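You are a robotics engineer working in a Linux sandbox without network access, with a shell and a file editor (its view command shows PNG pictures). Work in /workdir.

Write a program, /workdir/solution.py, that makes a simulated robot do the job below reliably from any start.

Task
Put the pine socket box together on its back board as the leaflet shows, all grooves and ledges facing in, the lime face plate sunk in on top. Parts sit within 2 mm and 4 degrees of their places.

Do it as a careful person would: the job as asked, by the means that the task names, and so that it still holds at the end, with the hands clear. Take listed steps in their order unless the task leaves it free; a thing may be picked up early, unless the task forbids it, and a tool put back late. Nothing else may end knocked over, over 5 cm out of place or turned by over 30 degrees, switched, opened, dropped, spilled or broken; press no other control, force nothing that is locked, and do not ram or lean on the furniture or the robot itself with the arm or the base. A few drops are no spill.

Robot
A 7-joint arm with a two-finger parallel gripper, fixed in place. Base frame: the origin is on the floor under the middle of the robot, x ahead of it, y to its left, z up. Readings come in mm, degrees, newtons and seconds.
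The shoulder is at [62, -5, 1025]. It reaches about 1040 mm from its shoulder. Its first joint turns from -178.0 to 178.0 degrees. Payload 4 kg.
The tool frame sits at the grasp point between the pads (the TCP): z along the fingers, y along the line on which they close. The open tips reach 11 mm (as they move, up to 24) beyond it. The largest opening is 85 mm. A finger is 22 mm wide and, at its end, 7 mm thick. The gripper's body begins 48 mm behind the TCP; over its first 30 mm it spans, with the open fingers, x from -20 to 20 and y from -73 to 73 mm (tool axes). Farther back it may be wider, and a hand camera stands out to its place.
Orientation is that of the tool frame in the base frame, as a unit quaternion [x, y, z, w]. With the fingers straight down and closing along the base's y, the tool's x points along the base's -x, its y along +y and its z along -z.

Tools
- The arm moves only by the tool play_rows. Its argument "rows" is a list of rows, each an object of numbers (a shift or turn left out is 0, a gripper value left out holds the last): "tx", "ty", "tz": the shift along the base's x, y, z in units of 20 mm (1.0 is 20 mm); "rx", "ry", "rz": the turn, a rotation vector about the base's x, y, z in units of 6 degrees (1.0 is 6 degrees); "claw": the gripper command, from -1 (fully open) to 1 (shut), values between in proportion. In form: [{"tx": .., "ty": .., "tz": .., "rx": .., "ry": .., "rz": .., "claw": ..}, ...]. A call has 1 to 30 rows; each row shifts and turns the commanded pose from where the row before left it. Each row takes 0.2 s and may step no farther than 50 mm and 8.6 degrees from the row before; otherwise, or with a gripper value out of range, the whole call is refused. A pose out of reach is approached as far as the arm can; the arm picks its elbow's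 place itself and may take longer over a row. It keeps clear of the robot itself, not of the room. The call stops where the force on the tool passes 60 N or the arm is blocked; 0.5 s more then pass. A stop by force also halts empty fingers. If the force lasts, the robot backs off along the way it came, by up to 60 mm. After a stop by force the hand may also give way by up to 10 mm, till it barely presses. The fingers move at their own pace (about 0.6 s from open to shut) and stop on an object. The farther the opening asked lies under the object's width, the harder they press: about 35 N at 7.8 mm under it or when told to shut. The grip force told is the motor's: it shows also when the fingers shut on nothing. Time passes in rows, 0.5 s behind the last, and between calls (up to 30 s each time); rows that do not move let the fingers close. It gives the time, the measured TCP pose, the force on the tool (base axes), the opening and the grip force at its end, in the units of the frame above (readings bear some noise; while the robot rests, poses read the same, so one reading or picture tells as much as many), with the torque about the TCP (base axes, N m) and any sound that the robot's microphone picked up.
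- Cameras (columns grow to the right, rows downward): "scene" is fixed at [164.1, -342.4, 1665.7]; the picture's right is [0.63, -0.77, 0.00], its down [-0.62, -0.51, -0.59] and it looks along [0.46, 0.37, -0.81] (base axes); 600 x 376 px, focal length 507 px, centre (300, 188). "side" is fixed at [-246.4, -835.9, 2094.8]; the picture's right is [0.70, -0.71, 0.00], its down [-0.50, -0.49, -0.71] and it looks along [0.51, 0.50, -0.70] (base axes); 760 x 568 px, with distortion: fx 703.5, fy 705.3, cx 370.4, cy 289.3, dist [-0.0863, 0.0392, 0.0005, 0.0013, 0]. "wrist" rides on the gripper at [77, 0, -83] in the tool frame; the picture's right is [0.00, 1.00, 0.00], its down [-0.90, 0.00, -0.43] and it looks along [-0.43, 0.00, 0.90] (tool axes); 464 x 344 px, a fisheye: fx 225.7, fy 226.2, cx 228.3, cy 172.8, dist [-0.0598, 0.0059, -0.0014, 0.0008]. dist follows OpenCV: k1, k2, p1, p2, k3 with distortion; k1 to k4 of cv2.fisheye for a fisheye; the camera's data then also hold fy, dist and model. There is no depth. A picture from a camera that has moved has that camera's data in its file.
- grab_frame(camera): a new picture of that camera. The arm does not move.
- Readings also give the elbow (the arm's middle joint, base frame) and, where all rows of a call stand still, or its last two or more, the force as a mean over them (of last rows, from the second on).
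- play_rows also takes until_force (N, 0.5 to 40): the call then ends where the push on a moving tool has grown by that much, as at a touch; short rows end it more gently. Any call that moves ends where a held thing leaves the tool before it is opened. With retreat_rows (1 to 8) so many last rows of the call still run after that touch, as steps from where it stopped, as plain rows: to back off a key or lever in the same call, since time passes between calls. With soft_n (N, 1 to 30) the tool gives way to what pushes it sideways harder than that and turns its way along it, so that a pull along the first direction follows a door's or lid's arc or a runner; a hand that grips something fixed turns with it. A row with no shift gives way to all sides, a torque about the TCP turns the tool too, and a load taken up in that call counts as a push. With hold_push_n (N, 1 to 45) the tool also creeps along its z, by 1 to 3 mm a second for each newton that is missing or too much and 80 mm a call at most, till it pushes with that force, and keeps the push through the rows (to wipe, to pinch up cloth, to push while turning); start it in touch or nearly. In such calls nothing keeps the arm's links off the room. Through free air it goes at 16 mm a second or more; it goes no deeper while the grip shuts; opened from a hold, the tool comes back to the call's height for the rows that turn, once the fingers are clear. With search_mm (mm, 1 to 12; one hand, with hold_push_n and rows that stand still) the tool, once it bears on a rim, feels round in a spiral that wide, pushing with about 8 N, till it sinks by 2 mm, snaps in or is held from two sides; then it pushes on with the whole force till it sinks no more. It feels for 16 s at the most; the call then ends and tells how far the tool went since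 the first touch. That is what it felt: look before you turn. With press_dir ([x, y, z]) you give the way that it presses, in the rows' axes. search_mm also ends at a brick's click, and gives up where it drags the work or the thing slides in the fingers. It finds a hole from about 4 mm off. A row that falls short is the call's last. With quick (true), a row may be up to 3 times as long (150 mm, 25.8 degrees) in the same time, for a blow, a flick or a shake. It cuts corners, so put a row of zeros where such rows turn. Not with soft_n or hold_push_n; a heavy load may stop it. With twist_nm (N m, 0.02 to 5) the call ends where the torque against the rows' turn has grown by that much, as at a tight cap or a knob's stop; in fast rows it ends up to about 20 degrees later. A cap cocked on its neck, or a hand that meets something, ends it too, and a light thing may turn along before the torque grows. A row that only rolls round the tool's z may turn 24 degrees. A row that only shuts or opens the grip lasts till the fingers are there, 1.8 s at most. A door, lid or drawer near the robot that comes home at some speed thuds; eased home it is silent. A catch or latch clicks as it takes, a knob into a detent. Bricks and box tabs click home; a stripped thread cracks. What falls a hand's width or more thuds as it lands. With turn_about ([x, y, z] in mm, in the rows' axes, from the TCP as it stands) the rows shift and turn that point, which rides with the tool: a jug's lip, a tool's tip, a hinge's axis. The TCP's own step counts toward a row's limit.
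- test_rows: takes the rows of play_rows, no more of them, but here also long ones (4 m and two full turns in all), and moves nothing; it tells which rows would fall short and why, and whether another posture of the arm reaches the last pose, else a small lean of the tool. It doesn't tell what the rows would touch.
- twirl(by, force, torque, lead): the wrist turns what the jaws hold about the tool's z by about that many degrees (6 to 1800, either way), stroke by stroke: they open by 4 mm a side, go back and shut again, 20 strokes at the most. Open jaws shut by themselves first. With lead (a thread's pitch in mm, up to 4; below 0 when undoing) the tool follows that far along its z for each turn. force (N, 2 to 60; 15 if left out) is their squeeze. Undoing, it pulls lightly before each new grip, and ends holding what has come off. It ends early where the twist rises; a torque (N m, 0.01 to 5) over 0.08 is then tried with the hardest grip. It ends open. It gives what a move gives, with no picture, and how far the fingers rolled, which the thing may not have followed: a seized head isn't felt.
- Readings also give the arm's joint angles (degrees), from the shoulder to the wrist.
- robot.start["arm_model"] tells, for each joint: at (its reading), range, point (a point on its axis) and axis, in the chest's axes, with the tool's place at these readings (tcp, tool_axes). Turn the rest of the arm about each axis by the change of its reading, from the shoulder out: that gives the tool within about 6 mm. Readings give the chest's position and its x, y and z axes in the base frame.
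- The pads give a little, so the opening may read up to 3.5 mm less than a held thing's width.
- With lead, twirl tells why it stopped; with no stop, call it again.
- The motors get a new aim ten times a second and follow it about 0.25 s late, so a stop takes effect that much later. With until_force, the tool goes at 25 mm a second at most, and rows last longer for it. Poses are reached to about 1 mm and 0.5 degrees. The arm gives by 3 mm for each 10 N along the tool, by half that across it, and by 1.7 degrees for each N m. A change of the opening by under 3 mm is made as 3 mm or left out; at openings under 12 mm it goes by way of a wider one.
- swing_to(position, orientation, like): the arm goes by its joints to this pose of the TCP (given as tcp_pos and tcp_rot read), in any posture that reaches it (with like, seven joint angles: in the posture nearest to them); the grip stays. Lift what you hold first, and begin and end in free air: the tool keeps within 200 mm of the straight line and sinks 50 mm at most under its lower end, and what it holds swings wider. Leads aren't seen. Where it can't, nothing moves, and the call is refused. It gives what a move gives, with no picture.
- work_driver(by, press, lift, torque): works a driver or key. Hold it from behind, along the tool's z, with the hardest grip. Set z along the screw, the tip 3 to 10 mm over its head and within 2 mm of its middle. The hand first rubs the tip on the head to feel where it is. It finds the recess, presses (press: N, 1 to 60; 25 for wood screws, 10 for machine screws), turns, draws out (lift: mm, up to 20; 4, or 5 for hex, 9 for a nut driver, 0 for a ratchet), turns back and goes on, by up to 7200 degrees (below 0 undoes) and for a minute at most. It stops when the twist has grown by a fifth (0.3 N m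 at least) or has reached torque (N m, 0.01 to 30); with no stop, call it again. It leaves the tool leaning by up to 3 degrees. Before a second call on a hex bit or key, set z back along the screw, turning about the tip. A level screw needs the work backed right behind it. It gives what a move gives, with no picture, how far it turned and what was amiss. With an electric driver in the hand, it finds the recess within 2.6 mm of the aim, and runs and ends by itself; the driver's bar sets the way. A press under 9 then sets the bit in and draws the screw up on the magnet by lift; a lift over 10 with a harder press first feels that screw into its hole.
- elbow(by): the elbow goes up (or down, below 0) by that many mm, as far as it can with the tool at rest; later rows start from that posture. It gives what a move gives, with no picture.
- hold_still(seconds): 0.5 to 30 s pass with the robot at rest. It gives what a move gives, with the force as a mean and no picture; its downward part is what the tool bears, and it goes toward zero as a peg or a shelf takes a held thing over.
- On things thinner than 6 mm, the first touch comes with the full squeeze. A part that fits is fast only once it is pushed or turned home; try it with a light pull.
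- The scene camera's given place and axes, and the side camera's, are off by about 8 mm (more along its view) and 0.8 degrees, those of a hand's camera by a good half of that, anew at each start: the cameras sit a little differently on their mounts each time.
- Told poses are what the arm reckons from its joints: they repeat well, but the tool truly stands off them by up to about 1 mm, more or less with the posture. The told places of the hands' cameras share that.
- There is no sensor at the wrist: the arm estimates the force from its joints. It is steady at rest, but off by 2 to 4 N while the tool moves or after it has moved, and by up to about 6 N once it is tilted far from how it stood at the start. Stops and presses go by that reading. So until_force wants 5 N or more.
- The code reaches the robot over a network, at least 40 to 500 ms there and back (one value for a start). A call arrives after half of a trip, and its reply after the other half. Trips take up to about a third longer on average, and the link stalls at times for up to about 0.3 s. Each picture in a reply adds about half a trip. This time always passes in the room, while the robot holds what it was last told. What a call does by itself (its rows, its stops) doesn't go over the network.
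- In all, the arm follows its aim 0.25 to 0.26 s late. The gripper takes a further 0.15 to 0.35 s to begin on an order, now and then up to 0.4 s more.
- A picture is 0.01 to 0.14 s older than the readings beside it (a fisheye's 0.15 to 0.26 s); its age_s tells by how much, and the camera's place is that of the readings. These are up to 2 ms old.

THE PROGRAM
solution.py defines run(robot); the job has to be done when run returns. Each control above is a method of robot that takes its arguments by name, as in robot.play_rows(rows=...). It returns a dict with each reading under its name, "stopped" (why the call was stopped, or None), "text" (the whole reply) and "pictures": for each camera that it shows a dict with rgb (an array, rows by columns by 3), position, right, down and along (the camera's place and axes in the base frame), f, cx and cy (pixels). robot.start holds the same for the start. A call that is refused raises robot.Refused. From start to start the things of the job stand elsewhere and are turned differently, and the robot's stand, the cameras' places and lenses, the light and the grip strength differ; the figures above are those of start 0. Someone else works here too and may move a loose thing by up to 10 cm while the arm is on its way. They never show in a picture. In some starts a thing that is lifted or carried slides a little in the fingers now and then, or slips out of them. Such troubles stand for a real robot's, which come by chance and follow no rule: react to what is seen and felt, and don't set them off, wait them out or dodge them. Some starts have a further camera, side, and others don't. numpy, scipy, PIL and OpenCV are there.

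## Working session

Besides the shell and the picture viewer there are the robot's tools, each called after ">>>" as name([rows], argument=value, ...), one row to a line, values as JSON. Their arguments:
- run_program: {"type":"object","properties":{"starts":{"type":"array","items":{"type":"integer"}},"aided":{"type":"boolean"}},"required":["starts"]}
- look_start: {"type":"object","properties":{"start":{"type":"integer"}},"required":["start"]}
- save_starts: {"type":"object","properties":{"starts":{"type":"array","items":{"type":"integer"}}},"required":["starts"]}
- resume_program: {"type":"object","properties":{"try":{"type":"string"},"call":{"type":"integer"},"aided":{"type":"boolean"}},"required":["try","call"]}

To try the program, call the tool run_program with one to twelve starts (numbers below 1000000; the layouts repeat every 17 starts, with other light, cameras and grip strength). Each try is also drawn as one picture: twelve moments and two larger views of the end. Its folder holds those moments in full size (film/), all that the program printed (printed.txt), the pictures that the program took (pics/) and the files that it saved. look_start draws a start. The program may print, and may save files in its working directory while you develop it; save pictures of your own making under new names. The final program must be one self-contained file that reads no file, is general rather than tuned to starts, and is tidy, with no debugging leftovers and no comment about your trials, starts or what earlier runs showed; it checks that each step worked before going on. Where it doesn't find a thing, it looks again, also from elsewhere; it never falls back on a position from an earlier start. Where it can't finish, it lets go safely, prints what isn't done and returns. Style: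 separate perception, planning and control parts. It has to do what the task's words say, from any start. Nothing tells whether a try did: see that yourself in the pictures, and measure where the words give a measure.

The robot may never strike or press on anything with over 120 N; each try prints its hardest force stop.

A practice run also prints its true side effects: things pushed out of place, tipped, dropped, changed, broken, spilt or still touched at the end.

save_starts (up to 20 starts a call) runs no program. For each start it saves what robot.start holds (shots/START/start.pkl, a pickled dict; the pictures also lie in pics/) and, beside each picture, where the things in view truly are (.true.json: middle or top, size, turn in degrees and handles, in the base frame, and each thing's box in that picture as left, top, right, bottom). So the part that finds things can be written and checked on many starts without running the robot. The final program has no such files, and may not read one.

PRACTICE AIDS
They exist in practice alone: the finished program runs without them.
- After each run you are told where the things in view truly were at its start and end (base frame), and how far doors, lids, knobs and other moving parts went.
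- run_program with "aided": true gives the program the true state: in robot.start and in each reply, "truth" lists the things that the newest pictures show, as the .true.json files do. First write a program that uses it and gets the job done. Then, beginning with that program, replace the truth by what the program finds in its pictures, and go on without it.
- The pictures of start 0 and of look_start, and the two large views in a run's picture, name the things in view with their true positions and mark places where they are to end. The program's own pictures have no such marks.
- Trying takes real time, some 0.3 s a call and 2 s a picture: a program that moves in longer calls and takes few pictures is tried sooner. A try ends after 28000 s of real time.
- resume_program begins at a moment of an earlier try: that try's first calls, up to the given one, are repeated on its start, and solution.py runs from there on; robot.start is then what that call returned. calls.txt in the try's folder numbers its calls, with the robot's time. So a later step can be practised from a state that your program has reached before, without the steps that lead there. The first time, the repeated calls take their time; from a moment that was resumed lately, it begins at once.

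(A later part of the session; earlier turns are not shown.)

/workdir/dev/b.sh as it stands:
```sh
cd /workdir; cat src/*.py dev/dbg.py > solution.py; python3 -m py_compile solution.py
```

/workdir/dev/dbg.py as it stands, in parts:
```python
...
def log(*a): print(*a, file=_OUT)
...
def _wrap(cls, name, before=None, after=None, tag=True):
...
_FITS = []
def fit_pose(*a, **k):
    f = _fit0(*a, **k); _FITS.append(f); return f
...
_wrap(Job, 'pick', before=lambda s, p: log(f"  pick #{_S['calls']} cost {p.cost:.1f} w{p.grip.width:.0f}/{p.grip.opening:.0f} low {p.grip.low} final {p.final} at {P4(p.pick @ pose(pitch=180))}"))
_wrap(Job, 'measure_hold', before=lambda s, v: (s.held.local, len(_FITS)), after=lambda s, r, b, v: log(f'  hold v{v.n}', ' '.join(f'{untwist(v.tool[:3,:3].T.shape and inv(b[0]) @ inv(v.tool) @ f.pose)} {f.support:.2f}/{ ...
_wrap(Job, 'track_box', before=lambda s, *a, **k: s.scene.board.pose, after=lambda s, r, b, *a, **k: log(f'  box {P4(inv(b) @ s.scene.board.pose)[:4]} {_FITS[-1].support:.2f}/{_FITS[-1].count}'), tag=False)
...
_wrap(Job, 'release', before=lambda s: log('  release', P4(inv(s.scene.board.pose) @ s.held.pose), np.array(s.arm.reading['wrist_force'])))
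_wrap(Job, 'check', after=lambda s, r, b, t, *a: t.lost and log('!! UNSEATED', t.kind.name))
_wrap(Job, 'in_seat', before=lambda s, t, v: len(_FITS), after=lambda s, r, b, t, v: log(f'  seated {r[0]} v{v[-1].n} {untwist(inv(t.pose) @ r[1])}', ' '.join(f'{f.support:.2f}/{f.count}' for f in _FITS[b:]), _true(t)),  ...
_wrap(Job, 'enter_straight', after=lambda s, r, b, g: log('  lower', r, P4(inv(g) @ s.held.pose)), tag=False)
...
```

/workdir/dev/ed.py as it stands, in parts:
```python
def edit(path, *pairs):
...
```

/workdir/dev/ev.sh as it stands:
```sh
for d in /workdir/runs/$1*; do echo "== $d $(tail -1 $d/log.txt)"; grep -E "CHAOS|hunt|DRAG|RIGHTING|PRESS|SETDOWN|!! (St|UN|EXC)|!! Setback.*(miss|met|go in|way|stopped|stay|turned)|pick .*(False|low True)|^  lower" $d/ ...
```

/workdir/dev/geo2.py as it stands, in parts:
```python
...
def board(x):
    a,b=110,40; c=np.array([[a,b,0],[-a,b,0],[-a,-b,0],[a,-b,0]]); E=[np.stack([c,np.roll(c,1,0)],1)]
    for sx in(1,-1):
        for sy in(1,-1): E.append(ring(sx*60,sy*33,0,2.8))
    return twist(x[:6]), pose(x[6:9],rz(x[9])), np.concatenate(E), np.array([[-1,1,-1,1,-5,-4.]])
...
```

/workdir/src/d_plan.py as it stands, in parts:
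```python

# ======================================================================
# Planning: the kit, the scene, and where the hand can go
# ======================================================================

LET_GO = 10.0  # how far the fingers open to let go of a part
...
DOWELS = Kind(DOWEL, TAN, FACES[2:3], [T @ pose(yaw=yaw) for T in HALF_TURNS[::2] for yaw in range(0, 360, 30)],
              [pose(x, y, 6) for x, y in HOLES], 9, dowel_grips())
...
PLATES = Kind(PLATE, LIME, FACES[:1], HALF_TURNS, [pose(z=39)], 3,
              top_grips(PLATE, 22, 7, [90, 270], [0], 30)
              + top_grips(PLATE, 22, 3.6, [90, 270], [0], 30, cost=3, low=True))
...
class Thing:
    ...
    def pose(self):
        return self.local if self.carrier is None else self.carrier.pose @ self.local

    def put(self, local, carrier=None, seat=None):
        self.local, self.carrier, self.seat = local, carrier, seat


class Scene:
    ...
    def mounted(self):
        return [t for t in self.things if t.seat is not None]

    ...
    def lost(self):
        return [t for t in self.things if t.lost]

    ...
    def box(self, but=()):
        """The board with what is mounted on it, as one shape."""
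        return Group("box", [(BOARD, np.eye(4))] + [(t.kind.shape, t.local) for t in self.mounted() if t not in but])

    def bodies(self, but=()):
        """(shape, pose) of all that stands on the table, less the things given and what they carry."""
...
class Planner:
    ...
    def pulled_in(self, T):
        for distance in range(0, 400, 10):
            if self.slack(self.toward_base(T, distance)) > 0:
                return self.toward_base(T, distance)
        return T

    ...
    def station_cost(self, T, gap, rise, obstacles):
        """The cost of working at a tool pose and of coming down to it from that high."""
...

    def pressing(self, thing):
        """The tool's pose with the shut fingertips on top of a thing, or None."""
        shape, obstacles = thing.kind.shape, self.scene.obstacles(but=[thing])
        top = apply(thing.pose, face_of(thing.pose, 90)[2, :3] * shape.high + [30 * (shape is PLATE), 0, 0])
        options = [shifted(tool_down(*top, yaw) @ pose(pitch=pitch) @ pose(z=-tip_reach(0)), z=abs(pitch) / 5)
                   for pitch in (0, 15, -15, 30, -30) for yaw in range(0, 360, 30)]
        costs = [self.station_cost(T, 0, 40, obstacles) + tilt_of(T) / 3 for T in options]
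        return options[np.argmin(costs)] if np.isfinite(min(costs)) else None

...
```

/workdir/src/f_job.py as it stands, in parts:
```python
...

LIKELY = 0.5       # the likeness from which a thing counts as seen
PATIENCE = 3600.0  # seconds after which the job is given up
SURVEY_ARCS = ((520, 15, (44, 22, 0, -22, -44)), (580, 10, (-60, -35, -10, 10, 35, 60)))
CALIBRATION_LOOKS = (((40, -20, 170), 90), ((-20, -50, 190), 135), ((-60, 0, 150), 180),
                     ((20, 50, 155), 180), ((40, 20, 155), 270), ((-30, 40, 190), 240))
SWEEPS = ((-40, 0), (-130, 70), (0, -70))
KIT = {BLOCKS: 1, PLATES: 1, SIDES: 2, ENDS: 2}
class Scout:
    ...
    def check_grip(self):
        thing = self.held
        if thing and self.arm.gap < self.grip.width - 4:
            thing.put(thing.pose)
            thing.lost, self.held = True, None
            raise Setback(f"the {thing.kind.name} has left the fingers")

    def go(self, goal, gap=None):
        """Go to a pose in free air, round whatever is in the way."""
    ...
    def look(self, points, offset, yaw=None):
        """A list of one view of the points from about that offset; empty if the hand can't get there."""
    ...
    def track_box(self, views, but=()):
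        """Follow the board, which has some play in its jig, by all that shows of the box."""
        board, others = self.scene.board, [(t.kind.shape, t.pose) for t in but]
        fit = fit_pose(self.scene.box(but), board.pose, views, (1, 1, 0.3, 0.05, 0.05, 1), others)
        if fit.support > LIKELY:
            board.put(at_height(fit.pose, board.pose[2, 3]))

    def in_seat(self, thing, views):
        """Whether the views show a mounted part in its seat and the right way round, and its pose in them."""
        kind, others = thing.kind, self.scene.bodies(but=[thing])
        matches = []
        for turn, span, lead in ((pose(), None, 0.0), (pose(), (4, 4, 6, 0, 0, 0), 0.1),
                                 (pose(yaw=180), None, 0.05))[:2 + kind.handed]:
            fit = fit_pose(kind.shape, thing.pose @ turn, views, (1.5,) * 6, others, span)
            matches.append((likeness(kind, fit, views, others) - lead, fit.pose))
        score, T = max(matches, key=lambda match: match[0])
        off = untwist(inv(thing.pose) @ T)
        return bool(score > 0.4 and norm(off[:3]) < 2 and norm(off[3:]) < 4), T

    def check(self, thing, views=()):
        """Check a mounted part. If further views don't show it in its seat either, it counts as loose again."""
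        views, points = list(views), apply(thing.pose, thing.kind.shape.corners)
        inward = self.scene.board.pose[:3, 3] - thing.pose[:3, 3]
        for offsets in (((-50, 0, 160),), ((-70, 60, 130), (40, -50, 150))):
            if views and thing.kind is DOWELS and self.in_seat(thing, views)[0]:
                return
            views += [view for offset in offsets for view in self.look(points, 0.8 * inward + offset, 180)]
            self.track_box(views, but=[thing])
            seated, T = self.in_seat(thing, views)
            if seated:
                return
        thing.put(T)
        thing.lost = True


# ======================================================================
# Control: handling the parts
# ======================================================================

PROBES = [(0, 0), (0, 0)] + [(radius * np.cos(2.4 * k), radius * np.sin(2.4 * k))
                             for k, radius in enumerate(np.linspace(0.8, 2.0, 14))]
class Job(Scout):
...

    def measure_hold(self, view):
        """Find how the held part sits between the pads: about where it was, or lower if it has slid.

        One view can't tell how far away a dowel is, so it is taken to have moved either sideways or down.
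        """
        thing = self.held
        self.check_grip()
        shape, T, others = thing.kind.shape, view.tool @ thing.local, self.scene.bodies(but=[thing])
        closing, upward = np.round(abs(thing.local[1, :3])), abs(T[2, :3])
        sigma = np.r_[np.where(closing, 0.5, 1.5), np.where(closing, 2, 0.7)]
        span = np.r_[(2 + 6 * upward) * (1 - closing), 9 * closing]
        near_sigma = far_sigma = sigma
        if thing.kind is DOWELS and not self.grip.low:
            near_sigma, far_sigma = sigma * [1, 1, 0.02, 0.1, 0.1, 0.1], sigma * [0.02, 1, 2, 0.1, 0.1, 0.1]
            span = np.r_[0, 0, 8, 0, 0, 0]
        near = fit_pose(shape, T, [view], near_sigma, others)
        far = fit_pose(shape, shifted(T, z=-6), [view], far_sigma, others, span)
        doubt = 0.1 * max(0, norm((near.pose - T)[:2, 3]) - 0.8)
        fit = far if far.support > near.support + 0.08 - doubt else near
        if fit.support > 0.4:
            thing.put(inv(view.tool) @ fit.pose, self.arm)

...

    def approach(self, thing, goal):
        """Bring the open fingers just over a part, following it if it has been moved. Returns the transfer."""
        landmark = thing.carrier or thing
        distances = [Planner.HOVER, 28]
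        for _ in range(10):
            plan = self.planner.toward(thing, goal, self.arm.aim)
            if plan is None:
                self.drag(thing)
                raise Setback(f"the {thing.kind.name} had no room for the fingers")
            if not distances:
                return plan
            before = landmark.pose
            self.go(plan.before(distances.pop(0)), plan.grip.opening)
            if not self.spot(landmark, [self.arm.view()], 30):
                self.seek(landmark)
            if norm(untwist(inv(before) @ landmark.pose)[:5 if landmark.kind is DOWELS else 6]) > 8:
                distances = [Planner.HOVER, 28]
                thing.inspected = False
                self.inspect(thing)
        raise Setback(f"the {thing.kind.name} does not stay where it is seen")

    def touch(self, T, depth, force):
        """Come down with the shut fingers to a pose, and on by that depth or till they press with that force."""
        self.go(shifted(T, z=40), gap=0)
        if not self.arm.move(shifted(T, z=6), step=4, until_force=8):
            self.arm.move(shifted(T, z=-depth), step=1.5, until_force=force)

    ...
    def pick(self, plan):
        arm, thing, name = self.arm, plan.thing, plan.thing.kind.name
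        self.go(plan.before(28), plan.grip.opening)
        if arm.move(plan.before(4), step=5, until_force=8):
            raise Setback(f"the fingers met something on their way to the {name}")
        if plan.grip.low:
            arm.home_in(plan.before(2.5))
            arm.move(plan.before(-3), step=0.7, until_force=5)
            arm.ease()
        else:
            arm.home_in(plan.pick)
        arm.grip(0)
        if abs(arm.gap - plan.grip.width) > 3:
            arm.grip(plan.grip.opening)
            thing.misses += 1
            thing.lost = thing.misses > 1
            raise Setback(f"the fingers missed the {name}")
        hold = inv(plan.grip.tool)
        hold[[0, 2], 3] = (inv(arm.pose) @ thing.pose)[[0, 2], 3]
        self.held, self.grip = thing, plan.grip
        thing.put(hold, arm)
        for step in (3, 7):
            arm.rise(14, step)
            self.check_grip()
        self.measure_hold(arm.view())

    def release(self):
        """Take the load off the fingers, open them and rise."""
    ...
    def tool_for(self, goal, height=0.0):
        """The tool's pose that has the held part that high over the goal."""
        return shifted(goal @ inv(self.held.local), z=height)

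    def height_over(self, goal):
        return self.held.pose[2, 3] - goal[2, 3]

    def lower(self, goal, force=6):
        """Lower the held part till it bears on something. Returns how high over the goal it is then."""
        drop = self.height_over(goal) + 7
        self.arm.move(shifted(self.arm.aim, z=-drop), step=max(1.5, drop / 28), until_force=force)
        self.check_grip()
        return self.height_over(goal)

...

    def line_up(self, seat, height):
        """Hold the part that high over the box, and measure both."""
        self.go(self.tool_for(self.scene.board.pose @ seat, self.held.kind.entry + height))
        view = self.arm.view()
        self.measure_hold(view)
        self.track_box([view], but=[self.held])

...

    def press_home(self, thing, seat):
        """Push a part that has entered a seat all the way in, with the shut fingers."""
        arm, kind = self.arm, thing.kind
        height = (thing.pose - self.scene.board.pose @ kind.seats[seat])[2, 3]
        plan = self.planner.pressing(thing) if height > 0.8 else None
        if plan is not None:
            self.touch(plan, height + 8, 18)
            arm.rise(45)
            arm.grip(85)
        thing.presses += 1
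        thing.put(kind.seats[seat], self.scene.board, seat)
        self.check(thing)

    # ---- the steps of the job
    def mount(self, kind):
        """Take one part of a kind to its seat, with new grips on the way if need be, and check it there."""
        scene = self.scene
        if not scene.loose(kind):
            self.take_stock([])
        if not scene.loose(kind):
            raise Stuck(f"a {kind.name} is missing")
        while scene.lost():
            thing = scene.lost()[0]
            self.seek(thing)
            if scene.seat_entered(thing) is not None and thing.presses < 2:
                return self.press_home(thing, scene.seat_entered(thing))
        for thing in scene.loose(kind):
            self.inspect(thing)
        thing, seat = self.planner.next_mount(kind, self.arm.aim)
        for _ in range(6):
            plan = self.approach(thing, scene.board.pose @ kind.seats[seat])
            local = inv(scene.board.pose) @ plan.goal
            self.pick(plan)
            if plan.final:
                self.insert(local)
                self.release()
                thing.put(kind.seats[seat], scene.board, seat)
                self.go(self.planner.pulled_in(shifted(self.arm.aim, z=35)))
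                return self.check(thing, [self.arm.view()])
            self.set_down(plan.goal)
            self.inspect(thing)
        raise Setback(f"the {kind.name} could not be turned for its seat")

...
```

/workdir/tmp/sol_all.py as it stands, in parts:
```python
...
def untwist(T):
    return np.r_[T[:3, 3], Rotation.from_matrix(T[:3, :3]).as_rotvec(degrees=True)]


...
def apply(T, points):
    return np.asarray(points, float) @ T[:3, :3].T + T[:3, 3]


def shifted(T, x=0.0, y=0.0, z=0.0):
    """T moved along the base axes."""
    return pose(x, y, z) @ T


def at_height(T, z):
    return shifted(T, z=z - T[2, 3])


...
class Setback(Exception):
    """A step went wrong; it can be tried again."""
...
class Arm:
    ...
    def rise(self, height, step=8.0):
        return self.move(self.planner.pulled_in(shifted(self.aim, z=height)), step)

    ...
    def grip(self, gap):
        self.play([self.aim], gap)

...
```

```bash
cd /workdir; cp -r src src_027; cd dev; cat > e28.py <<'E'
from ed import edit
edit('src/f_job.py',
('''LIKELY = 0.5       # the likeness from which a thing counts as seen
''','''LIKELY = 0.5       # the likeness from which a thing counts as seen
SURE = 0.63        # the share of its edges that must show for a part to count as seated
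'''),
('''SWEEPS = ''','''REVIEW_LOOKS = (((-70, 0, 150), (50, 0, 160)), ((-40, 70, 150), (30, -70, 150)))
SWEEPS = '''),
(('    def in_seat(self, thing, views):','''

# ======================================================================
# Control: handling'''),'''    def in_seat(self, thing, views):
        """Whether the views show a newly mounted part in its seat, and the right way round."""
        kind, others = thing.kind, self.scene.bodies(but=[thing])
        matches = []
        for turn, span, lead in ((pose(), None, 0.0), (pose(), (4, 4, 6, 0, 0, 0), 0.1),
                                 (pose(yaw=180), None, 0.05))[:2 + kind.handed]:
            fit = fit_pose(kind.shape, thing.pose @ turn, views, (1.5,) * 6, others, span)
            matches.append((fit.support - lead, fit.pose))
        score, T = max(matches, key=lambda match: match[0])
        off = untwist(inv(thing.pose) @ T)
        return score > (LIKELY if thing.presses else SURE) and norm(off[:3]) < 2 and norm(off[3:]) < 4

    def still_there(self, thing, views):
        """Whether a part that was mounted before is still in its seat, as far as the views can show it."""
        fit = fit_pose(thing.kind.shape, thing.pose, views, (0.7,) * 6, self.scene.bodies(but=[thing]))
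        return fit.count < 30 * len(views) or fit.support > (SURE if thing.kind is DOWELS else LIKELY)

    def review(self, newest):
        """Look at the box from two sides. Parts that further views don't show in their seats either count as lost."""
        scene, views = self.scene, []
        doubtful, corners = scene.mounted(), apply(scene.board.pose, scene.box().corners)
        for offsets in REVIEW_LOOKS:
            views += [view for offset in offsets for view in self.look(corners, offset, 180)]
            if len(views) > 1:
                self.track_box(views, but=[newest])
                doubtful = [t for t in doubtful if not (self.in_seat if t is newest else self.still_there)(t, views)]
            if not doubtful:
                return
        for thing in doubtful if len(views) > 1 else [newest]:
            thing.put(thing.pose)
            thing.lost = True
'''),
(('    def measure_hold(self, view):','    def approach(self'),'''    def measure_hold(self, view, felt=False):
        """Find how the held part sits between the pads: about where it was, or lower if it has slid.

        One view can't tell how low an upright dowel hangs; felt says that a touch has told it.
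        """
        thing = self.held
        self.check_grip()
        shape, T, others = thing.kind.shape, view.tool @ thing.local, self.scene.bodies(but=[thing])
        closing, upward = np.round(abs(thing.local[1, :3])), abs(T[2, :3])
        sigma = np.r_[np.where(closing, 0.5, 1.5), np.where(closing, 2, 0.7)]
        if felt:
            sigma *= np.r_[1, 1, 0.02, np.full(3, 1 if self.grip.low else 0.1)]
        fit = fit_pose(shape, T, [view], sigma, others)
        if not felt:
            span = np.r_[(2 + 6 * upward) * (1 - closing), 9 * closing]
            slid = fit_pose(shape, shifted(T, z=-6), [view], sigma, others, span)
            if slid.support > fit.support + 0.08 - 0.1 * max(0, norm((fit.pose - T)[:2, 3]) - 0.8):
                fit = slid
        if fit.support > 0.4:
            thing.put(inv(view.tool) @ fit.pose, self.arm)

    def felt_at(self, z):
        """Correct the held part's height by a touch."""
        self.held.put(inv(self.arm.pose) @ at_height(self.held.pose, z), self.arm)

'''),
('''        self.measure_hold(arm.view())

    def release''','''        if thing.kind is not DOWELS or plan.grip.low:
            self.measure_hold(arm.view())

    def release'''),
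(('    def line_up(self','    def press_home'),'''    def gauge(self, seat):
        """Measure the held dowel by a touch and a view over the bare board; behind its tip, a hole would mislead."""
        spot = self.planner.bare_spot(self.held, self.scene.board.pose @ seat, self.arm.gap)
        self.go(self.tool_for(spot, 16))
        self.lower(spot, 5)
        self.felt_at(spot[2, 3])
        self.arm.rise(14, step=4)
        view = self.arm.view()
        self.measure_hold(view, felt=True)
        self.track_box([view], but=[self.held])

    def line_up(self, seat, height):
        """Hold the part that high over the box, and measure how they stand to each other."""
        self.go(self.tool_for(self.scene.board.pose @ seat, self.held.kind.entry + height))
        view = self.arm.view()
        if self.held.kind is not DOWELS:
            self.measure_hold(view)
        self.track_box([view], but=[self.held])

    def insert(self, seat):
        """Bring the held part into its seat, given in the board's frame; where it meets a rim, try a little aside."""
        kind = self.held.kind
        enter = self.enter_tilted if kind is PLATES else self.enter_straight
        if kind is not DOWELS:
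            self.line_up(seat, 25)
        for tries, (x, y) in enumerate(PROBES):
            if kind is DOWELS and tries % 4 == 0:
                self.gauge(seat)
            self.line_up(seat, 9)
            goal = self.scene.board.pose @ seat @ pose(x, y)
            if enter(goal):
                return
            self.arm.rise(kind.entry + 9 - self.height_over(goal), step=2)
        raise Setback(f"the {kind.name} does not go in")

'''),
('''        thing.put(kind.seats[seat], self.scene.board, seat)
        self.check(thing)
''','''        thing.put(kind.seats[seat], self.scene.board, seat)
        self.review(thing)
'''),
('''                self.go(self.planner.pulled_in(shifted(self.arm.aim, z=35)))
                return self.check(thing, [self.arm.view()])
''','''                return self.review(thing)
'''),
)
edit('src/d_plan.py',
('''    def pressing(self, thing):''','''    def bare_spot(self, held, goal, gap):
        """A pose for the held dowel on the board's face, as far from its hole toward the middle as the hand can go."""
        obstacles, inward = self.scene.obstacles(but=[held]), (self.scene.board.pose - goal)[:2, 3]
        spots = [shifted(goal, *(share * inward), held.kind.entry) for share in (1, 0.75, 0.5, 0.25)]
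        costs = [self.station_cost(T @ inv(held.local), gap, 25, obstacles) + rank for rank, T in enumerate(spots)]
        return spots[np.argmin(costs) if np.isfinite(min(costs)) else -1]

    def pressing(self, thing):'''))
edit('dev/dbg.py',
("before=lambda s, v: (s.held.local, len(_FITS)), after=lambda s, r, b, v:","before=lambda s, v, **k: (s.held.local, len(_FITS)), after=lambda s, r, b, v, **k:"),
("_wrap(Job, 'check', after=lambda s, r, b, t, *a: t.lost and log('!! UNSEATED', t.kind.name))","_wrap(Job, 'review', after=lambda s, r, b, t: s.scene.lost() and log('!! UNSEATED', [t.kind.name for t in s.scene.lost()]))\n_wrap(Job, 'gauge'); _wrap(Job, 'felt_at', before=lambda s, z: log(f'  felt {z - s.held.pose[2, 3]:.2f}'), tag=False)\n_wrap(Job, 'still_there', after=lambda s, r, b, t, v: _FITS[-1].count and log(f'  still {t.kind.name} {r} {_FITS[-1].support:.2f}/{_FITS[-1].count}'), tag=False)"),
("log(f'  seated {r[0]} v{v[-1].n} {untwist(inv(t.pose) @ r[1])}'","log(f'  seated {r} v{v[-1].n} {untwist(inv(t.pose) @ _FITS[b].pose)}'"))
E
python3 e28.py; cat ed.py; cat b.sh; grep -n "HAND_CAMERA" ../src/*.py
```

```text
def edit(path, *pairs):
    path='/workdir/'+path; s=open(path).read()
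    for old,new in pairs:
        if isinstance(old,tuple):
            a=s.index(old[0]); b=s.index(old[1],a) if old[1] else len(s); s=s[:a]+new+s[b:]
        else:
            assert s.count(old)==1,(s.count(old),old); s=s.replace(old,new)
    open(path,'w').write(s)
cd /workdir; cat src/*.py dev/dbg.py > solution.py; python3 -m py_compile solution.py
../src/a_geometry.py:300:HAND_CAMERA = np.array([77.0, 0.0, -83.0])
../src/d_plan.py:360:                                + (abs(lift) + abs(pull)) / 40, shifted(R, *(eye - apply(R, HAND_CAMERA)))))
../src/d_plan.py:387:            off_centre = norm((apply(T, HAND_CAMERA) - self.scene.board.pose[:3, 3])[:2])
```

```bash
cd /workdir; sh dev/b.sh
```

```text
(no output)
```

>>> run_program(starts=[69,72,75,77,78,79,80,81])

```text
start 69: the program ran to its end; ended at 857 s after 493 calls; force stops 0; side effects: none; picture: runs/028_start69/film.png
truly, at the start (base frame, mm): dowel middle [453.0, 77.0, 759.0], turned -92.0 degrees; dowel middle [451.0, 37.0, 759.0], turned -92.0 degrees; dowel middle [450.0, -3.0, 759.0], turned -92.0 degrees; dowel middle [448.0, -43.0, 759.0], turned -92.0 degrees; long side middle [593.0, -225.0, 760.0], turned 12.0 degrees; end piece middle [393.0, 166.0, 760.0], turned 29.0 degrees; long side middle [567.0, -342.0, 760.0], turned 146.0 degrees; end piece middle [388.0, -84.0, 760.0], turned 163.0 degrees; lime face plate middle [434.0, 366.0, 754.0], turned -90.0 degrees; back board middle [570.0, -25.0, 749.0], turned -90.0 degrees; dowel block middle [451.0, 17.0, 746.0], turned -92.0 degrees; clip-in blank middle [500.0, -452.0, 748.0], turned -86.0 degrees; clip-in switch middle [405.0, -452.0, 750.0], turned -93.0 degrees; clip-in switch middle [310.0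, -452.0, 750.0], turned -85.0 degrees; clip-in switch middle [500.0, -517.0, 750.0], turned -90.0 degrees; clip-in switch middle [405.0, -517.0, 750.0], turned -96.0 degrees
truly, at the end (base frame, mm): dowel middle [604.0, -85.0, 761.0], turned 38.0 degrees; dowel middle [604.0, 35.0, 761.0], turned 164.0 degrees; dowel middle [538.0, -85.0, 761.0], turned -33.0 degrees; dowel middle [538.0, 35.0, 761.0], turned 105.0 degrees; long side middle [605.0, -25.0, 775.0], turned -90.0 degrees; end piece middle [571.0, -117.0, 775.0], turned -90.0 degrees; long side middle [538.0, -25.0, 775.0], turned 90.0 degrees; end piece middle [571.0, 67.0, 775.0], turned 90.0 degrees; lime face plate middle [571.0, -24.0, 794.0], turned -90.0 degrees; back board middle [571.0, -25.0, 749.0], turned -90.0 degrees; dowel block middle [450.0, 17.0, 746.0], turned -92.0 degrees; socket box leaflet middle [681.0, 335.0, 873.0], turned -90.0 degrees
truly, parts that move: brown carton right top flap turns from 90 (shut) to 0 (open) degrees: -0 at the start, -0 to -0 on the way, -0 at the end
Trying again: the dowel has left the fingers.

start 72: the program ran to its end; ended at 948 s after 452 calls; force stops 0; side effects: none; picture: runs/028_start72/film.png
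truly, at the start (base frame, mm): dowel middle [564.0, 114.0, 759.0], turned -90.0 degrees; dowel middle [564.0, 74.0, 759.0], turned -90.0 degrees; dowel middle [565.0, 34.0, 759.0], turned -90.0 degrees; dowel middle [565.0, -6.0, 759.0], turned -90.0 degrees; long side middle [654.0, -169.0, 760.0], turned -15.0 degrees; end piece middle [494.0, -58.0, 760.0], turned -7.0 degrees; long side middle [719.0, -242.0, 760.0], turned 2.0 degrees; end piece middle [489.0, 304.0, 760.0], turned -1.0 degrees; lime face plate middle [579.0, 376.0, 754.0], turned -84.0 degrees; dowel block middle [564.0, 54.0, 746.0], turned -90.0 degrees; back board middle [670.0, 25.0, 749.0], turned -90.0 degrees
truly, at the end (base frame, mm): dowel middle [704.0, -34.0, 761.0], turned 37.0 degrees; dowel middle [704.0, 86.0, 761.0], turned 135.0 degrees; dowel middle [637.0, -34.0, 761.0], turned -15.0 degrees; dowel middle [637.0, 86.0, 761.0], turned -135.0 degrees; long side middle [704.0, 26.0, 775.0], turned -90.0 degrees; end piece middle [671.0, 118.0, 775.0], turned 90.0 degrees; long side middle [637.0, 26.0, 775.0], turned 90.0 degrees; end piece middle [671.0, -66.0, 775.0], turned -90.0 degrees; lime face plate middle [671.0, 26.0, 794.0], turned -90.0 degrees; back board middle [670.0, 26.0, 749.0], turned -90.0 degrees; dowel block middle [564.0, 55.0, 746.0], turned -90.0 degrees; socket box leaflet middle [780.0, 374.0, 873.0], turned -93.0 degrees; plate rest middle [579.0, 376.0, 746.0], turned -84.0 degrees
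truly, parts that move: brown carton right top flap turns from 90 (shut) to 0 (open) degrees: -0 at the start, -0 to -0 on the way, -0 at the end

start 75: the program ran to its end; ended at 1016 s after 539 calls; force stops 0; side effects: none; picture: runs/028_start75/film.png
truly, at the start (base frame, mm): dowel middle [501.0, -25.0, 759.0], turned -60.0 degrees; dowel middle [521.0, -60.0, 759.0], turned -60.0 degrees; dowel middle [541.0, -94.0, 759.0], turned -60.0 degrees; dowel middle [561.0, -129.0, 759.0], turned -60.0 degrees; long side middle [679.0, -279.0, 760.0], turned -14.0 degrees; end piece middle [617.0, 192.0, 760.0], turned -171.0 degrees; long side middle [580.0, -377.0, 760.0], turned -3.0 degrees; end piece middle [587.0, 64.0, 760.0], turned 147.0 degrees; lime face plate middle [523.0, 260.0, 754.0], turned -78.0 degrees; dowel block middle [531.0, -77.0, 746.0], turned -60.0 degrees; back board middle [670.0, -75.0, 749.0], turned -90.0 degrees; plate rest middle [523.0, 260.0, 746.0], turned -78.0 degrees
truly, at the end (base frame, mm): dowel middle [704.0, -134.0, 761.0], turned 165.0 degrees; dowel middle [704.0, -14.0, 761.0], turned 134.0 degrees; dowel middle [638.0, -134.0, 761.0], turned 45.0 degrees; dowel middle [638.0, -14.0, 761.0], turned -15.0 degrees; long side middle [705.0, -74.0, 775.0], turned -90.0 degrees; end piece middle [671.0, 18.0, 775.0], turned 90.0 degrees; long side middle [638.0, -74.0, 775.0], turned 90.0 degrees; end piece middle [672.0, -167.0, 775.0], turned -90.0 degrees; lime face plate middle [672.0, -74.0, 794.0], turned -90.0 degrees; back board middle [671.0, -74.0, 749.0], turned -90.0 degrees; dowel block middle [531.0, -77.0, 746.0], turned -60.0 degrees; socket box leaflet middle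 [769.0, 275.0, 873.0], turned -92.0 degrees; plate rest middle [523.0, 260.0, 746.0], turned -78.0 degrees
truly, parts that move: brown carton right top flap turns from 90 (shut) to 0 (open) degrees: -0 at the start, -0 to -0 on the way, -0 at the end
Trying again: the dowel has left the fingers.
Trying again: the dowel has left the fingers.

start 77: the program ran to its end; ended at 1032 s after 535 calls; force stops 0; side effects: none; picture: runs/028_start77/film.png
truly, at the start (base frame, mm): dowel middle [580.0, 83.0, 759.0], turned -76.0 degrees; dowel middle [590.0, 45.0, 759.0], turned -76.0 degrees; long side middle [703.0, -258.0, 760.0], turned 177.0 degrees; end piece middle [670.0, 95.0, 760.0], turned 32.0 degrees; long side middle [683.0, -352.0, 760.0], turned -26.0 degrees; end piece middle [598.0, 155.0, 760.0], turned 86.0 degrees; lime face plate middle [620.0, 301.0, 754.0], turned -111.0 degrees; dowel block middle [595.0, 25.0, 746.0], turned -76.0 degrees; back board middle [720.0, -75.0, 749.0], turned -90.0 degrees; plate rest middle [620.0, 301.0, 746.0], turned -111.0 degrees; socket box leaflet middle [823.0, 284.0, 873.0], turned -86.0 degrees
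truly, at the end (base frame, mm): dowel middle [754.0, -133.0, 761.0], turned 15.0 degrees; dowel middle [753.0, -13.0, 761.0], turned 165.0 degrees; long side middle [687.0, -73.0, 775.0], turned 90.0 degrees; end piece middle [721.0, -165.0, 775.0], turned -90.0 degrees; long side middle [754.0, -73.0, 775.0], turned -90.0 degrees; end piece middle [720.0, 19.0, 775.0], turned 90.0 degrees; lime face plate middle [720.0, -74.0, 794.0], turned -90.0 degrees; back board middle [721.0, -74.0, 749.0], turned -90.0 degrees; dowel block middle [595.0, 25.0, 746.0], turned -75.0 degrees; socket box leaflet middle [823.0, 284.0, 873.0], turned -86.0 degrees; plate rest middle [620.0, 301.0, 746.0], turned -111.0 degrees
truly, parts that move: brown carton right top flap turns from 90 (shut) to 0 (open) degrees: -0 at the start, -0 to -0 on the way, -0 at the end
Trying again: the long side has left the fingers.

start 78: the program ran to its end; ended at 1590 s after 746 calls; force stops 0; side effects: none; picture: runs/028_start78/film.png
truly, at the start (base frame, mm): dowel middle [608.0, 118.0, 759.0], turned -114.0 degrees; dowel middle [592.0, 81.0, 759.0], turned -114.0 degrees; dowel middle [575.0, 45.0, 759.0], turned -114.0 degrees; dowel middle [559.0, 8.0, 759.0], turned -114.0 degrees; long side middle [868.0, 56.0, 760.0], turned -87.0 degrees; end piece middle [584.0, 257.0, 760.0], turned -109.0 degrees; long side middle [634.0, -153.0, 760.0], turned -50.0 degrees; end piece middle [668.0, 268.0, 760.0], turned -106.0 degrees; lime face plate middle [595.0, 393.0, 754.0], turned -93.0 degrees; clip-in switch middle [460.0, -352.0, 750.0], turned -85.0 degrees; clip-in switch middle [555.0, -352.0, 750.0], turned -93.0 degrees; clip-in blank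 middle [650.0, -352.0, 748.0], turned -86.0 degrees; clip-in switch middle [460.0, -417.0, 750.0], turned -87.0 degrees; clip-in switch middle [555.0, -417.0, 750.0], turned -96.0 degrees; clip-in switch middle [650.0, -417.0, 750.0], turned -90.0 degrees; dowel block middle [584.0, 63.0, 746.0], turned -114.0 degrees
truly, at the end (base frame, mm): dowel middle [754.0, 16.0, 761.0], turned -15.0 degrees; dowel middle [754.0, 136.0, 761.0], turned 150.0 degrees; dowel middle [688.0, 16.0, 761.0], turned -45.0 degrees; dowel middle [688.0, 136.0, 761.0], turned 135.0 degrees; long side middle [688.0, 76.0, 775.0], turned 90.0 degrees; end piece middle [722.0, -17.0, 775.0], turned -90.0 degrees; long side middle [754.0, 76.0, 775.0], turned -90.0 degrees; end piece middle [721.0, 168.0, 775.0], turned 90.0 degrees; lime face plate middle [721.0, 76.0, 794.0], turned -90.0 degrees; back board middle [721.0, 76.0, 749.0], turned -90.0 degrees; dowel block middle [583.0, 63.0, 746.0], turned -114.0 degrees; plate rest middle [595.0, 393.0, 746.0], turned -93.0 degrees; socket box leaflet middle [830.0, 428.0, 873.0], turned -89.0 degrees
Trying again: the long side has left the fingers.
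Trying again: the long side had no room for the fingers.
Trying again: the long side had no room for the fingers.
Trying again: the long side had no room for the fingers.

start 79: the program ran to its end; ended at 883 s after 457 calls; force stops 0; side effects: none; picture: runs/028_start79/film.png
truly, at the start (base frame, mm): dowel middle [431.0, 13.0, 759.0], turned -76.0 degrees; dowel middle [440.0, -25.0, 759.0], turned -76.0 degrees; dowel middle [450.0, -64.0, 759.0], turned -76.0 degrees; dowel middle [460.0, -103.0, 759.0], turned -76.0 degrees; long side middle [482.0, -356.0, 760.0], turned 168.0 degrees; end piece middle [422.0, 155.0, 760.0], turned 15.0 degrees; long side middle [534.0, -261.0, 760.0], turned 156.0 degrees; end piece middle [380.0, 68.0, 760.0], turned -169.0 degrees; lime face plate middle [421.0, 328.0, 754.0], turned -102.0 degrees; plate rest middle [421.0, 328.0, 746.0], turned -102.0 degrees; socket box leaflet middle [655.0, 289.0, 873.0], turned -92.0 degrees; dowel block middle [445.0, -45.0, 746.0], turned -76.0 degrees; red tape gun middle [408.0, 602.0, 769.0], turned 5.0 degrees
truly, at the end (base frame, mm): long side middle [604.0, -76.0, 775.0], turned -90.0 degrees; end piece middle [571.0, 16.0, 775.0], turned 89.0 degrees; long side middle [537.0, -76.0, 775.0], turned 90.0 degrees; end piece middle [570.0, -168.0, 775.0], turned -90.0 degrees; lime face plate middle [571.0, -76.0, 794.0], turned -90.0 degrees; back board middle [571.0, -76.0, 749.0], turned -90.0 degrees; dowel block middle [445.0, -46.0, 746.0], turned -76.0 degrees; socket box leaflet middle [655.0, 289.0, 873.0], turned -92.0 degrees
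truly, parts that move: brown carton right top flap turns from 90 (shut) to 0 (open) degrees: -0 at the start, -0 to -0 on the way, -0 at the end

start 80: the program ran to its end; ended at 890 s after 457 calls; force stops 0; side effects: none; picture: runs/028_start80/film.png
truly, at the start (base frame, mm): dowel middle [504.0, -47.0, 759.0], turned -73.0 degrees; dowel middle [516.0, -85.0, 759.0], turned -73.0 degrees; long side middle [620.0, -290.0, 760.0], turned -176.0 degrees; end piece middle [552.0, -199.0, 760.0], turned 172.0 degrees; long side middle [641.0, -386.0, 760.0], turned -32.0 degrees; end piece middle [566.0, 98.0, 760.0], turned 130.0 degrees; lime face plate middle [564.0, 277.0, 754.0], turned -86.0 degrees; dowel block middle [510.0, -66.0, 746.0], turned -73.0 degrees; back board middle [670.0, -125.0, 749.0], turned -90.0 degrees; socket box leaflet middle [753.0, 229.0, 873.0], turned -98.0 degrees
truly, at the end (base frame, mm): long side middle [704.0, -124.0, 775.0], turned -90.0 degrees; end piece middle [671.0, -31.0, 775.0], turned 90.0 degrees; long side middle [637.0, -124.0, 775.0], turned 90.0 degrees; end piece middle [671.0, -216.0, 775.0], turned -90.0 degrees; lime face plate middle [671.0, -124.0, 794.0], turned -90.0 degrees; back board middle [671.0, -125.0, 749.0], turned -90.0 degrees; dowel block middle [510.0, -67.0, 746.0], turned -72.0 degrees; socket box leaflet middle [753.0, 229.0, 873.0], turned -98.0 degrees
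truly, parts that move: brown carton right top flap turns from 90 (shut) to 0 (open) degrees: -0 at the start, -0 to -0 on the way, -0 at the end

start 81: the program ran to its end; ended at 772 s after 450 calls; force stops 0; side effects: none; picture: runs/028_start81/film.png
truly, at the start (base frame, mm): dowel middle [583.0, -28.0, 759.0], turned -107.0 degrees; dowel middle [571.0, -66.0, 759.0], turned -107.0 degrees; dowel middle [560.0, -104.0, 759.0], turned -107.0 degrees; dowel middle [548.0, -143.0, 759.0], turned -107.0 degrees; long side middle [774.0, -290.0, 760.0], turned 174.0 degrees; end piece middle [630.0, 44.0, 760.0], turned 176.0 degrees; long side middle [629.0, -392.0, 760.0], turned -28.0 degrees; end piece middle [556.0, 80.0, 760.0], turned -85.0 degrees; lime face plate middle [602.0, 262.0, 754.0], turned -70.0 degrees; dowel block middle [566.0, -85.0, 746.0], turned -107.0 degrees; back board middle [720.0, -75.0, 749.0], turned -90.0 degrees
truly, at the end (base frame, mm): dowel middle [753.0, -134.0, 761.0], turned -1.0 degrees; dowel middle [753.0, -14.0, 761.0], turned 147.0 degrees; dowel middle [687.0, -134.0, 761.0], turned -46.0 degrees; dowel middle [687.0, -14.0, 761.0], turned -149.0 degrees; long side middle [687.0, -74.0, 775.0], turned 90.0 degrees; end piece middle [721.0, 18.0, 775.0], turned 90.0 degrees; long side middle [754.0, -74.0, 775.0], turned -90.0 degrees; end piece middle [721.0, -166.0, 775.0], turned -90.0 degrees; lime face plate middle [720.0, -75.0, 794.0], turned -90.0 degrees; back board middle [720.0, -74.0, 749.0], turned -90.0 degrees; dowel block middle [566.0, -85.0, 746.0], turned -107.0 degrees; socket box leaflet middle [818.0, 285.0, 873.0], turned -95.0 degrees; plate rest middle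 [602.0, 262.0, 746.0], turned -70.0 degrees
truly, parts that move: brown carton right top flap turns from 90 (shut) to 0 (open) degrees: -0 at the start, -0 to -0 on the way, -0 at the end
```

```bash
cd /workdir; sh dev/ev.sh 028 30; grep -h "seated\|still" runs/028*/log.txt | awk '{print}' | python3 -c "
import sys,re,collections,numpy as np
D=collections.defaultdict(list)
for l in sys.stdin:
    m=re.match(r'  still (.*) (True|False) ([\d.]+)/(\d+)',l)
    if m: D['still',m.group(1),m.group(2),int(m.group(4))>=60].append(float(m.group(3)))
    m=re.match(r'  seated (\w+) v\d+ \[(.*?)\] ([\d.]+)/(\d+)',l)
    if m:
        c=int(m.group(4)); D['new','dowel' if c<150 else 'other',m.group(1)].append(float(m.group(3))); o=np.array(m.group(2).split(),float); D['off','dowel' if c<150 else 'other'].append(np.linalg.norm(o[:3]))
for k,v in sorted(D.items(),key=str): print(k,len(v),np.percentile(v,[0,10,50,100]).round(2))
"; grep -h "  felt" runs/028*/log.txt | awk '{printf "%s ",$2}'
```

```text
== /workdir/runs/028_start69 END calls 493 views 91 t=856 real 688 cpu 143 elb 19 q3 61
 pick #70 cost 1.7 w6/24 low False final True at [450.32 -42.87 782.72 177.75 -8. 0. ]
 hunt dowel v19x4 0.78 [570.49 -25.23 766.9 145.62 0.28 0. ] 
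 pick #106 cost 0.2 w6/24 low False final True at [ 568.94 -25.85 791.18 -154.32 0.14 0.24]
T
 pick #144 cost 1.9 w6/24 low False final True at [449.75 -2.79 782.89 177.74 0. 0. ]
T
 pick #181 cost 1.8 w6/24 low False final True at [450.93 36.92 782.89 177.66 0. 0. ]
T
 pick #220 cost 1.7 w6/24 low False final True at [452.78 76.94 782.88 177.42 0.01 0. ]
T
 pick #280 cost 1.0 w14/38 low False final True at [ 607.4 -222.49 783.78 -168.03 0. 0. ]
T
 pick #319 cost 1.7 w14/38 low False final True at [ 559.46 -336.91 783.78 145.86 -0.01 0. ]
T
 pick #373 cost 3.3 w12/36 low False final True at [393.14 165.71 783.82 -60.83 -0. -0. ]
FT
 pick #422 cost 3.8 w12/36 low False final True at [ 388.47 -83.88 783.82 -107.26 0. -0. ]
T
 pick #460 cost 1.8 w22/36 low False final True at [434.43 336.3 772.51 179.57 -0. -0. ]
T
== /workdir/runs/028_start72 END calls 452 views 83 t=948 real 679 cpu 130 elb 22 q3 79
 pick #71 cost 0.1 w6/24 low False final True at [ 563.85 -5.18 782.49 -179.43 -0. -0. ]
T
 pick #107 cost 0.1 w6/24 low False final True at [ 563.39 35.01 782.49 -179.46 -0. -0. ]
T
 pick #144 cost 0.1 w6/24 low False final True at [ 562.87 74.84 782.49 -179.41 -0. -0. ]
T
 pick #183 cost 0.1 w6/24 low False final True at [ 563.08 114.52 782.49 -179.5 -0. 0. ]
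T
 pick #243 cost 1.0 w14/38 low False final True at [ 667.11 -172.74 783.38 165.16 -0. 0.01]
T
 pick #280 cost 1.6 w14/38 low False final True at [ 731.06 -241.7 783.24 -178.28 7.99 0.02]
T
 pick #339 cost 1.2 w12/36 low False final True at [488.06 303.5 783.42 -91.4 -0. 0. ]
T
 pick #380 cost 2.6 w12/36 low False final True at [493.72 -55.15 783.28 83.24 8. 0.01]
T
 pick #419 cost 1.8 w22/36 low False final True at [ 581.66 346.18 772.12 -173.39 -0. 0. ]
T
== /workdir/runs/028_start75 END calls 539 views 99 t=1016 real 746 cpu 171 elb 28 q3 57
 pick #69 cost 0.1 w6/24 low False final True at [ 560.99 -128.42 782.79 149.99 0. -0. ]
 hunt dowel v18x4 0.11 [636.97 -13.88 764.6 90.01 3.71 -2.01] 
 hunt dowel v18x8 0.75 [670.07 -74.43 769.61 169.86 0. 0. ] 
 pick #123 cost 0.1 w6/24 low False final True at [670.69 -74.42 793.9 50.1 -0. -0. ]
T
 pick #162 cost 0.1 w6/24 low False final True at [540.86 -93.49 782.79 149.97 -0. -0. ]
T
 pick #200 cost 0.5 w6/24 low False final True at [ 520.96 -59.37 782.79 -149.71 0. -0. ]
T
 pick #240 cost 0.9 w6/24 low False final True at [ 500.86 -25.13 782.79 -179.75 0.01 -0. ]
 hunt dowel v46x4 0.75 [649.15 -66.46 769.66 -3.6 -0. 0. ] 
 pick #274 cost 0.1 w6/24 low False final True at [648.25 -65.91 793.95 146.29 0. -0. ]
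T
 pick #331 cost 1.0 w14/38 low False final True at [ 595.21 -377.24 783.68 176.51 0. 0. ]
T
 pick #371 cost 1.5 w14/38 low False final True at [ 693.93 -282.38 783.68 165.76 0.01 0.01]
T
 pick #427 cost 1.2 w12/36 low False final True at [587.22 64.08 783.72 56.85 -0. 0. ]
T
 pick #468 cost 1.9 w12/36 low False final True at [617.04 190.33 783.58 -80.88 8. 0. ]
T
 pick #506 cost 1.8 w22/36 low False final True at [ 530.11 230.68 772.42 -167.5 -0. 0. ]
T
== /workdir/runs/028_start77 END calls 535 views 99 t=1032 real 784 cpu 172 elb 15 q3 55
 pick #69 cost 0.1 w6/24 low False final True at [ 609.94 -32.29 782.78 -165.48 0. -0. ]
FT
 pick #115 cost 0.1 w6/24 low False final True at [ 599.97 6.15 782.79 -165.52 -0. -0. ]
T
 pick #151 cost 0.2 w6/24 low False final True at [ 589.95 44.63 782.79 -165.48 -0. -0. ]
T
 pick #191 cost 1.4 w6/24 low False final True at [ 579.8 83.51 782.79 -165.4 -0. -0. ]
T
 pick #250 cost 1.6 w14/38 low False final True at [ 715.51 -258.03 783.54 176.5 8. 0. ]
 hunt long side v50x4 0.84 [ 711.15 -255.32 759.5 176.56 -0. -0. ] 
 pick #294 cost 1.6 w14/38 low False final True at [ 723.72 -256.38 783.54 176.47 8. 0.01]
T
 pick #332 cost 2.2 w14/38 low False final True at [ 694.25 -357.83 783.54 153.68 8.01 0.03]
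T
 pick #383 cost 1.2 w12/36 low False final True at [598.31 155.51 783.72 176.05 0. -0. ]
T
 pick #424 cost 1.2 w12/36 low False final True at [669.86 95.77 783.72 -58.45 -0. 0. ]
FT
 pick #471 cost 1.8 w22/36 low False final True at [630.45 329.84 772.41 159.24 -0. -0. ]
FFFT
== /workdir/runs/028_start78 END calls 746 views 138 t=1590 real 1151 cpu 372 elb 23 q3 51
 pick #69 cost 0.1 w6/24 low False final True at [ 558.47 8.85 782.78 -144.38 0. -0. ]
T
 pick #107 cost 0.1 w6/24 low False final True at [574.6 45.42 782.79 155.44 -0. -0. ]
T
 pick #146 cost 1.5 w6/24 low False final True at [591.2 81.63 782.79 155.55 -0. -0. ]
FFFT
 pick #211 cost 0.2 w6/24 low False final True at [ 607.62 118.23 782.79 -174.46 -0. -0. ]
T
 pick #267 cost 1.8 w14/38 low False final True at [ 643.67 -164.14 783.68 129.9 0. 0.01]
T
 pick #307 cost 13.6 w14/38 low False final True at [864.21 41.1 782.98 93.22 -0. -18.02]
 hunt long side v57x4 0.89 [808.65 51.17 749.78 -81.31 -0. 90. ] 
 hunt long side v63x4 0.88 [867.25 3.63 746.5 95.62 -0. 90. ] 
 hunt long side v63x8 0.90 [867.27 3.68 746.5 95.65 0. 90. ] 
 DRAG [867.28 3.66 746.5 -84.32 -0. 90.01]
 DRAGGED to [851.65 -84.97 746.5 -84.32 -0. 90.01]
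 hunt long side v73x4 0.88 [850.07 -84.39 746.5 92.91 0. 90. ] 
 DRAG [850.01 -84.37 746.5 -87.07 -0.01 90.01]
 DRAGGED to [ 834.38 -173. 746.5 -87.07 -0.01 90.01]
 hunt long side v79x4 0.87 [ 836.71 -173.26 746.5 91.36 0. 90. ] 
 DRAG [ 836.06 -173.37 746.5 -88.67 -0. 90.02]
 DRAGGED to [ 751.49 -204.15 746.5 -88.67 -0. 90.02]
 hunt long side v85x4 0.90 [ 755. -193.15 746.5 121.34 0. 90. ] 
 pick #461 cost 15.7 w40/54 low False final False at [ 746.53 -179.57 765.39 121.34 45. -0.02]
 SETDOWN [ 588. -138. 849.5 135. 90. 0. ]
 pick #503 cost 6.0 w14/38 low False final True at [ 574.57 -128.94 866.6 -49.8 -45. 0.01]
T
 pick #558 cost 1.2 w12/36 low False final True at [584.2 256.84 783.72 160.79 -0. -0. ]
FFT
 pick #615 cost 1.2 w12/36 low False final True at [667.84 267.79 783.72 -16.54 -0. 0.01]
== /workdir/runs/028_start79 END calls 457 views 84 t=883 real 646 cpu 132 elb 22 q3 49
 pick #70 cost 1.7 w6/24 low False final True at [ 458.47 -103.6 782.49 -166.24 0. 0. ]
T
 pick #109 cost 1.7 w6/24 low False final True at [ 451.74 -64.23 782.32 -166.14 -8. 0. ]
T
 pick #147 cost 1.8 w6/24 low False final True at [ 442.05 -25.88 782.32 -166.23 -8. 0. ]
FT
 pick #196 cost 1.9 w6/24 low False final True at [ 432.49 12.49 782.32 -166.15 -8. 0.01]
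T
 pick #253 cost 1.0 w14/38 low False final True at [ 547.28 -267.61 783.38 156.13 -0. -0. ]
T
 pick #291 cost 1.0 w14/38 low False final True at [ 496.11 -360.28 783.38 167.58 -0. 0. ]
T
 pick #345 cost 4.4 w12/36 low False final True at [421.59 155.84 783.28 104.72 8. -0. ]
T
 pick #383 cost 4.7 w12/36 low False final True at [380.54 65.19 783.28 100.39 -8. 0. ]
T
 pick #422 cost 1.8 w22/36 low False final True at [427.94 356.17 772.11 167.36 -0.01 0. ]
T
== /workdir/runs/028_start80 END calls 457 views 84 t=890 real 723 cpu 179 elb 16 q3 58
 pick #68 cost 0.2 w6/24 low False final True at [ 527.4 -122.65 782.58 -162.4 -0. -0. ]
T
 pick #105 cost 0.6 w6/24 low False final True at [ 515.4 -84.86 782.59 -162.65 -0. -0. ]
T
 pick #141 cost 0.9 w6/24 low False final True at [ 503.24 -46.62 782.59 -162.43 -0.01 -0. ]
T
 pick #181 cost 1.1 w6/24 low False final True at [491.56 -8.44 782.59 167.4 -0. -0. ]
T
 pick #237 cost 1.0 w14/38 low False final True at [ 635.04 -288.97 783.48 -175.78 -0.01 0.01]
T
 pick #275 cost 1.6 w14/38 low False final True at [ 651.9 -393.34 783.34 148.22 8. 0. ]
T
 pick #332 cost 1.7 w12/36 low False final True at [566.31 98.34 783.52 40.25 -0. -0. ]
T
 pick #373 cost 12.8 w12/36 low False final True at [ 550.06 -211.01 782.97 -98.36 16. -0. ]
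FT
 pick #423 cost 1.8 w22/36 low False final True at [ 561.57 306.47 772.21 -176.31 -0. -0. ]
T
== /workdir/runs/028_start81 END calls 450 views 83 t=772 real 643 cpu 131 elb 16 q3 42
 pick #69 cost 0.1 w6/24 low False final True at [ 548.41 -142.06 782.79 163.29 0. -0. ]
T
 pick #108 cost 0.1 w6/24 low False final True at [ 559.7 -103.75 782.79 163.35 0. -0. ]
T
 pick #145 cost 0.1 w6/24 low False final True at [571.07 -65.9 782.79 163.43 0. 0. ]
T
 pick #185 cost 1.3 w6/24 low False final True at [ 582.35 -27.54 782.79 -166.7 0. 0. ]
T
 pick #242 cost 2.1 w14/38 low False final True at [ 640.37 -398.17 783.54 151.63 7.99 0.02]
T
 pick #281 cost 3.1 w14/38 low False final True at [ 759.93 -288.11 783.13 173.56 16. 0.01]
T
 pick #338 cost 1.2 w12/36 low False final True at [ 556.13 80.05 783.72 -175.47 -0. -0.01]
T
 pick #378 cost 1.9 w12/36 low False final True at [630.18 41.68 783.58 -94.11 8. -0. ]
T
 pick #416 cost 1.8 w22/36 low False final True at [ 591.21 290.36 772.42 -159.7 -0. -0. ]
T
('new', 'dowel', 'False') 1 [0.72 0.72 0.72 0.72]
('new', 'dowel', 'True') 31 [0.7  0.73 0.79 0.85]
('new', 'other', 'True') 41 [0.66 0.74 0.83 0.94]
('off', 'dowel') 32 [0.31 0.51 0.84 2.56]
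('off', 'other') 41 [0.26 0.44 0.79 1.65]
('still', 'dowel', 'True', True) 64 [0.64 0.7  0.75 0.85]
('still', 'end piece', 'True', True) 24 [0.73 0.78 0.86 0.92]
('still', 'long side', 'True', True) 56 [0.75 0.77 0.82 0.89]
-0.83 2.82 -0.03 -0.22 0.36 -3.44 0.28 0.22 0.50 0.22 -0.08 -0.72 1.01 -0.25 -0.02 1.92 0.09 0.21 -0.21 0.12 0.33 0.05 0.13 0.09 -0.02 0.08 0.40 1.40 1.59 0.96 2.29 1.10 2.03 2.66 1.50 1.84 0.05 0.03 0.08 0.01 0.50 0.29 -0.11 0.33 -0.07 1.73 -0.17 0.07 -0.09 -0.06 
```

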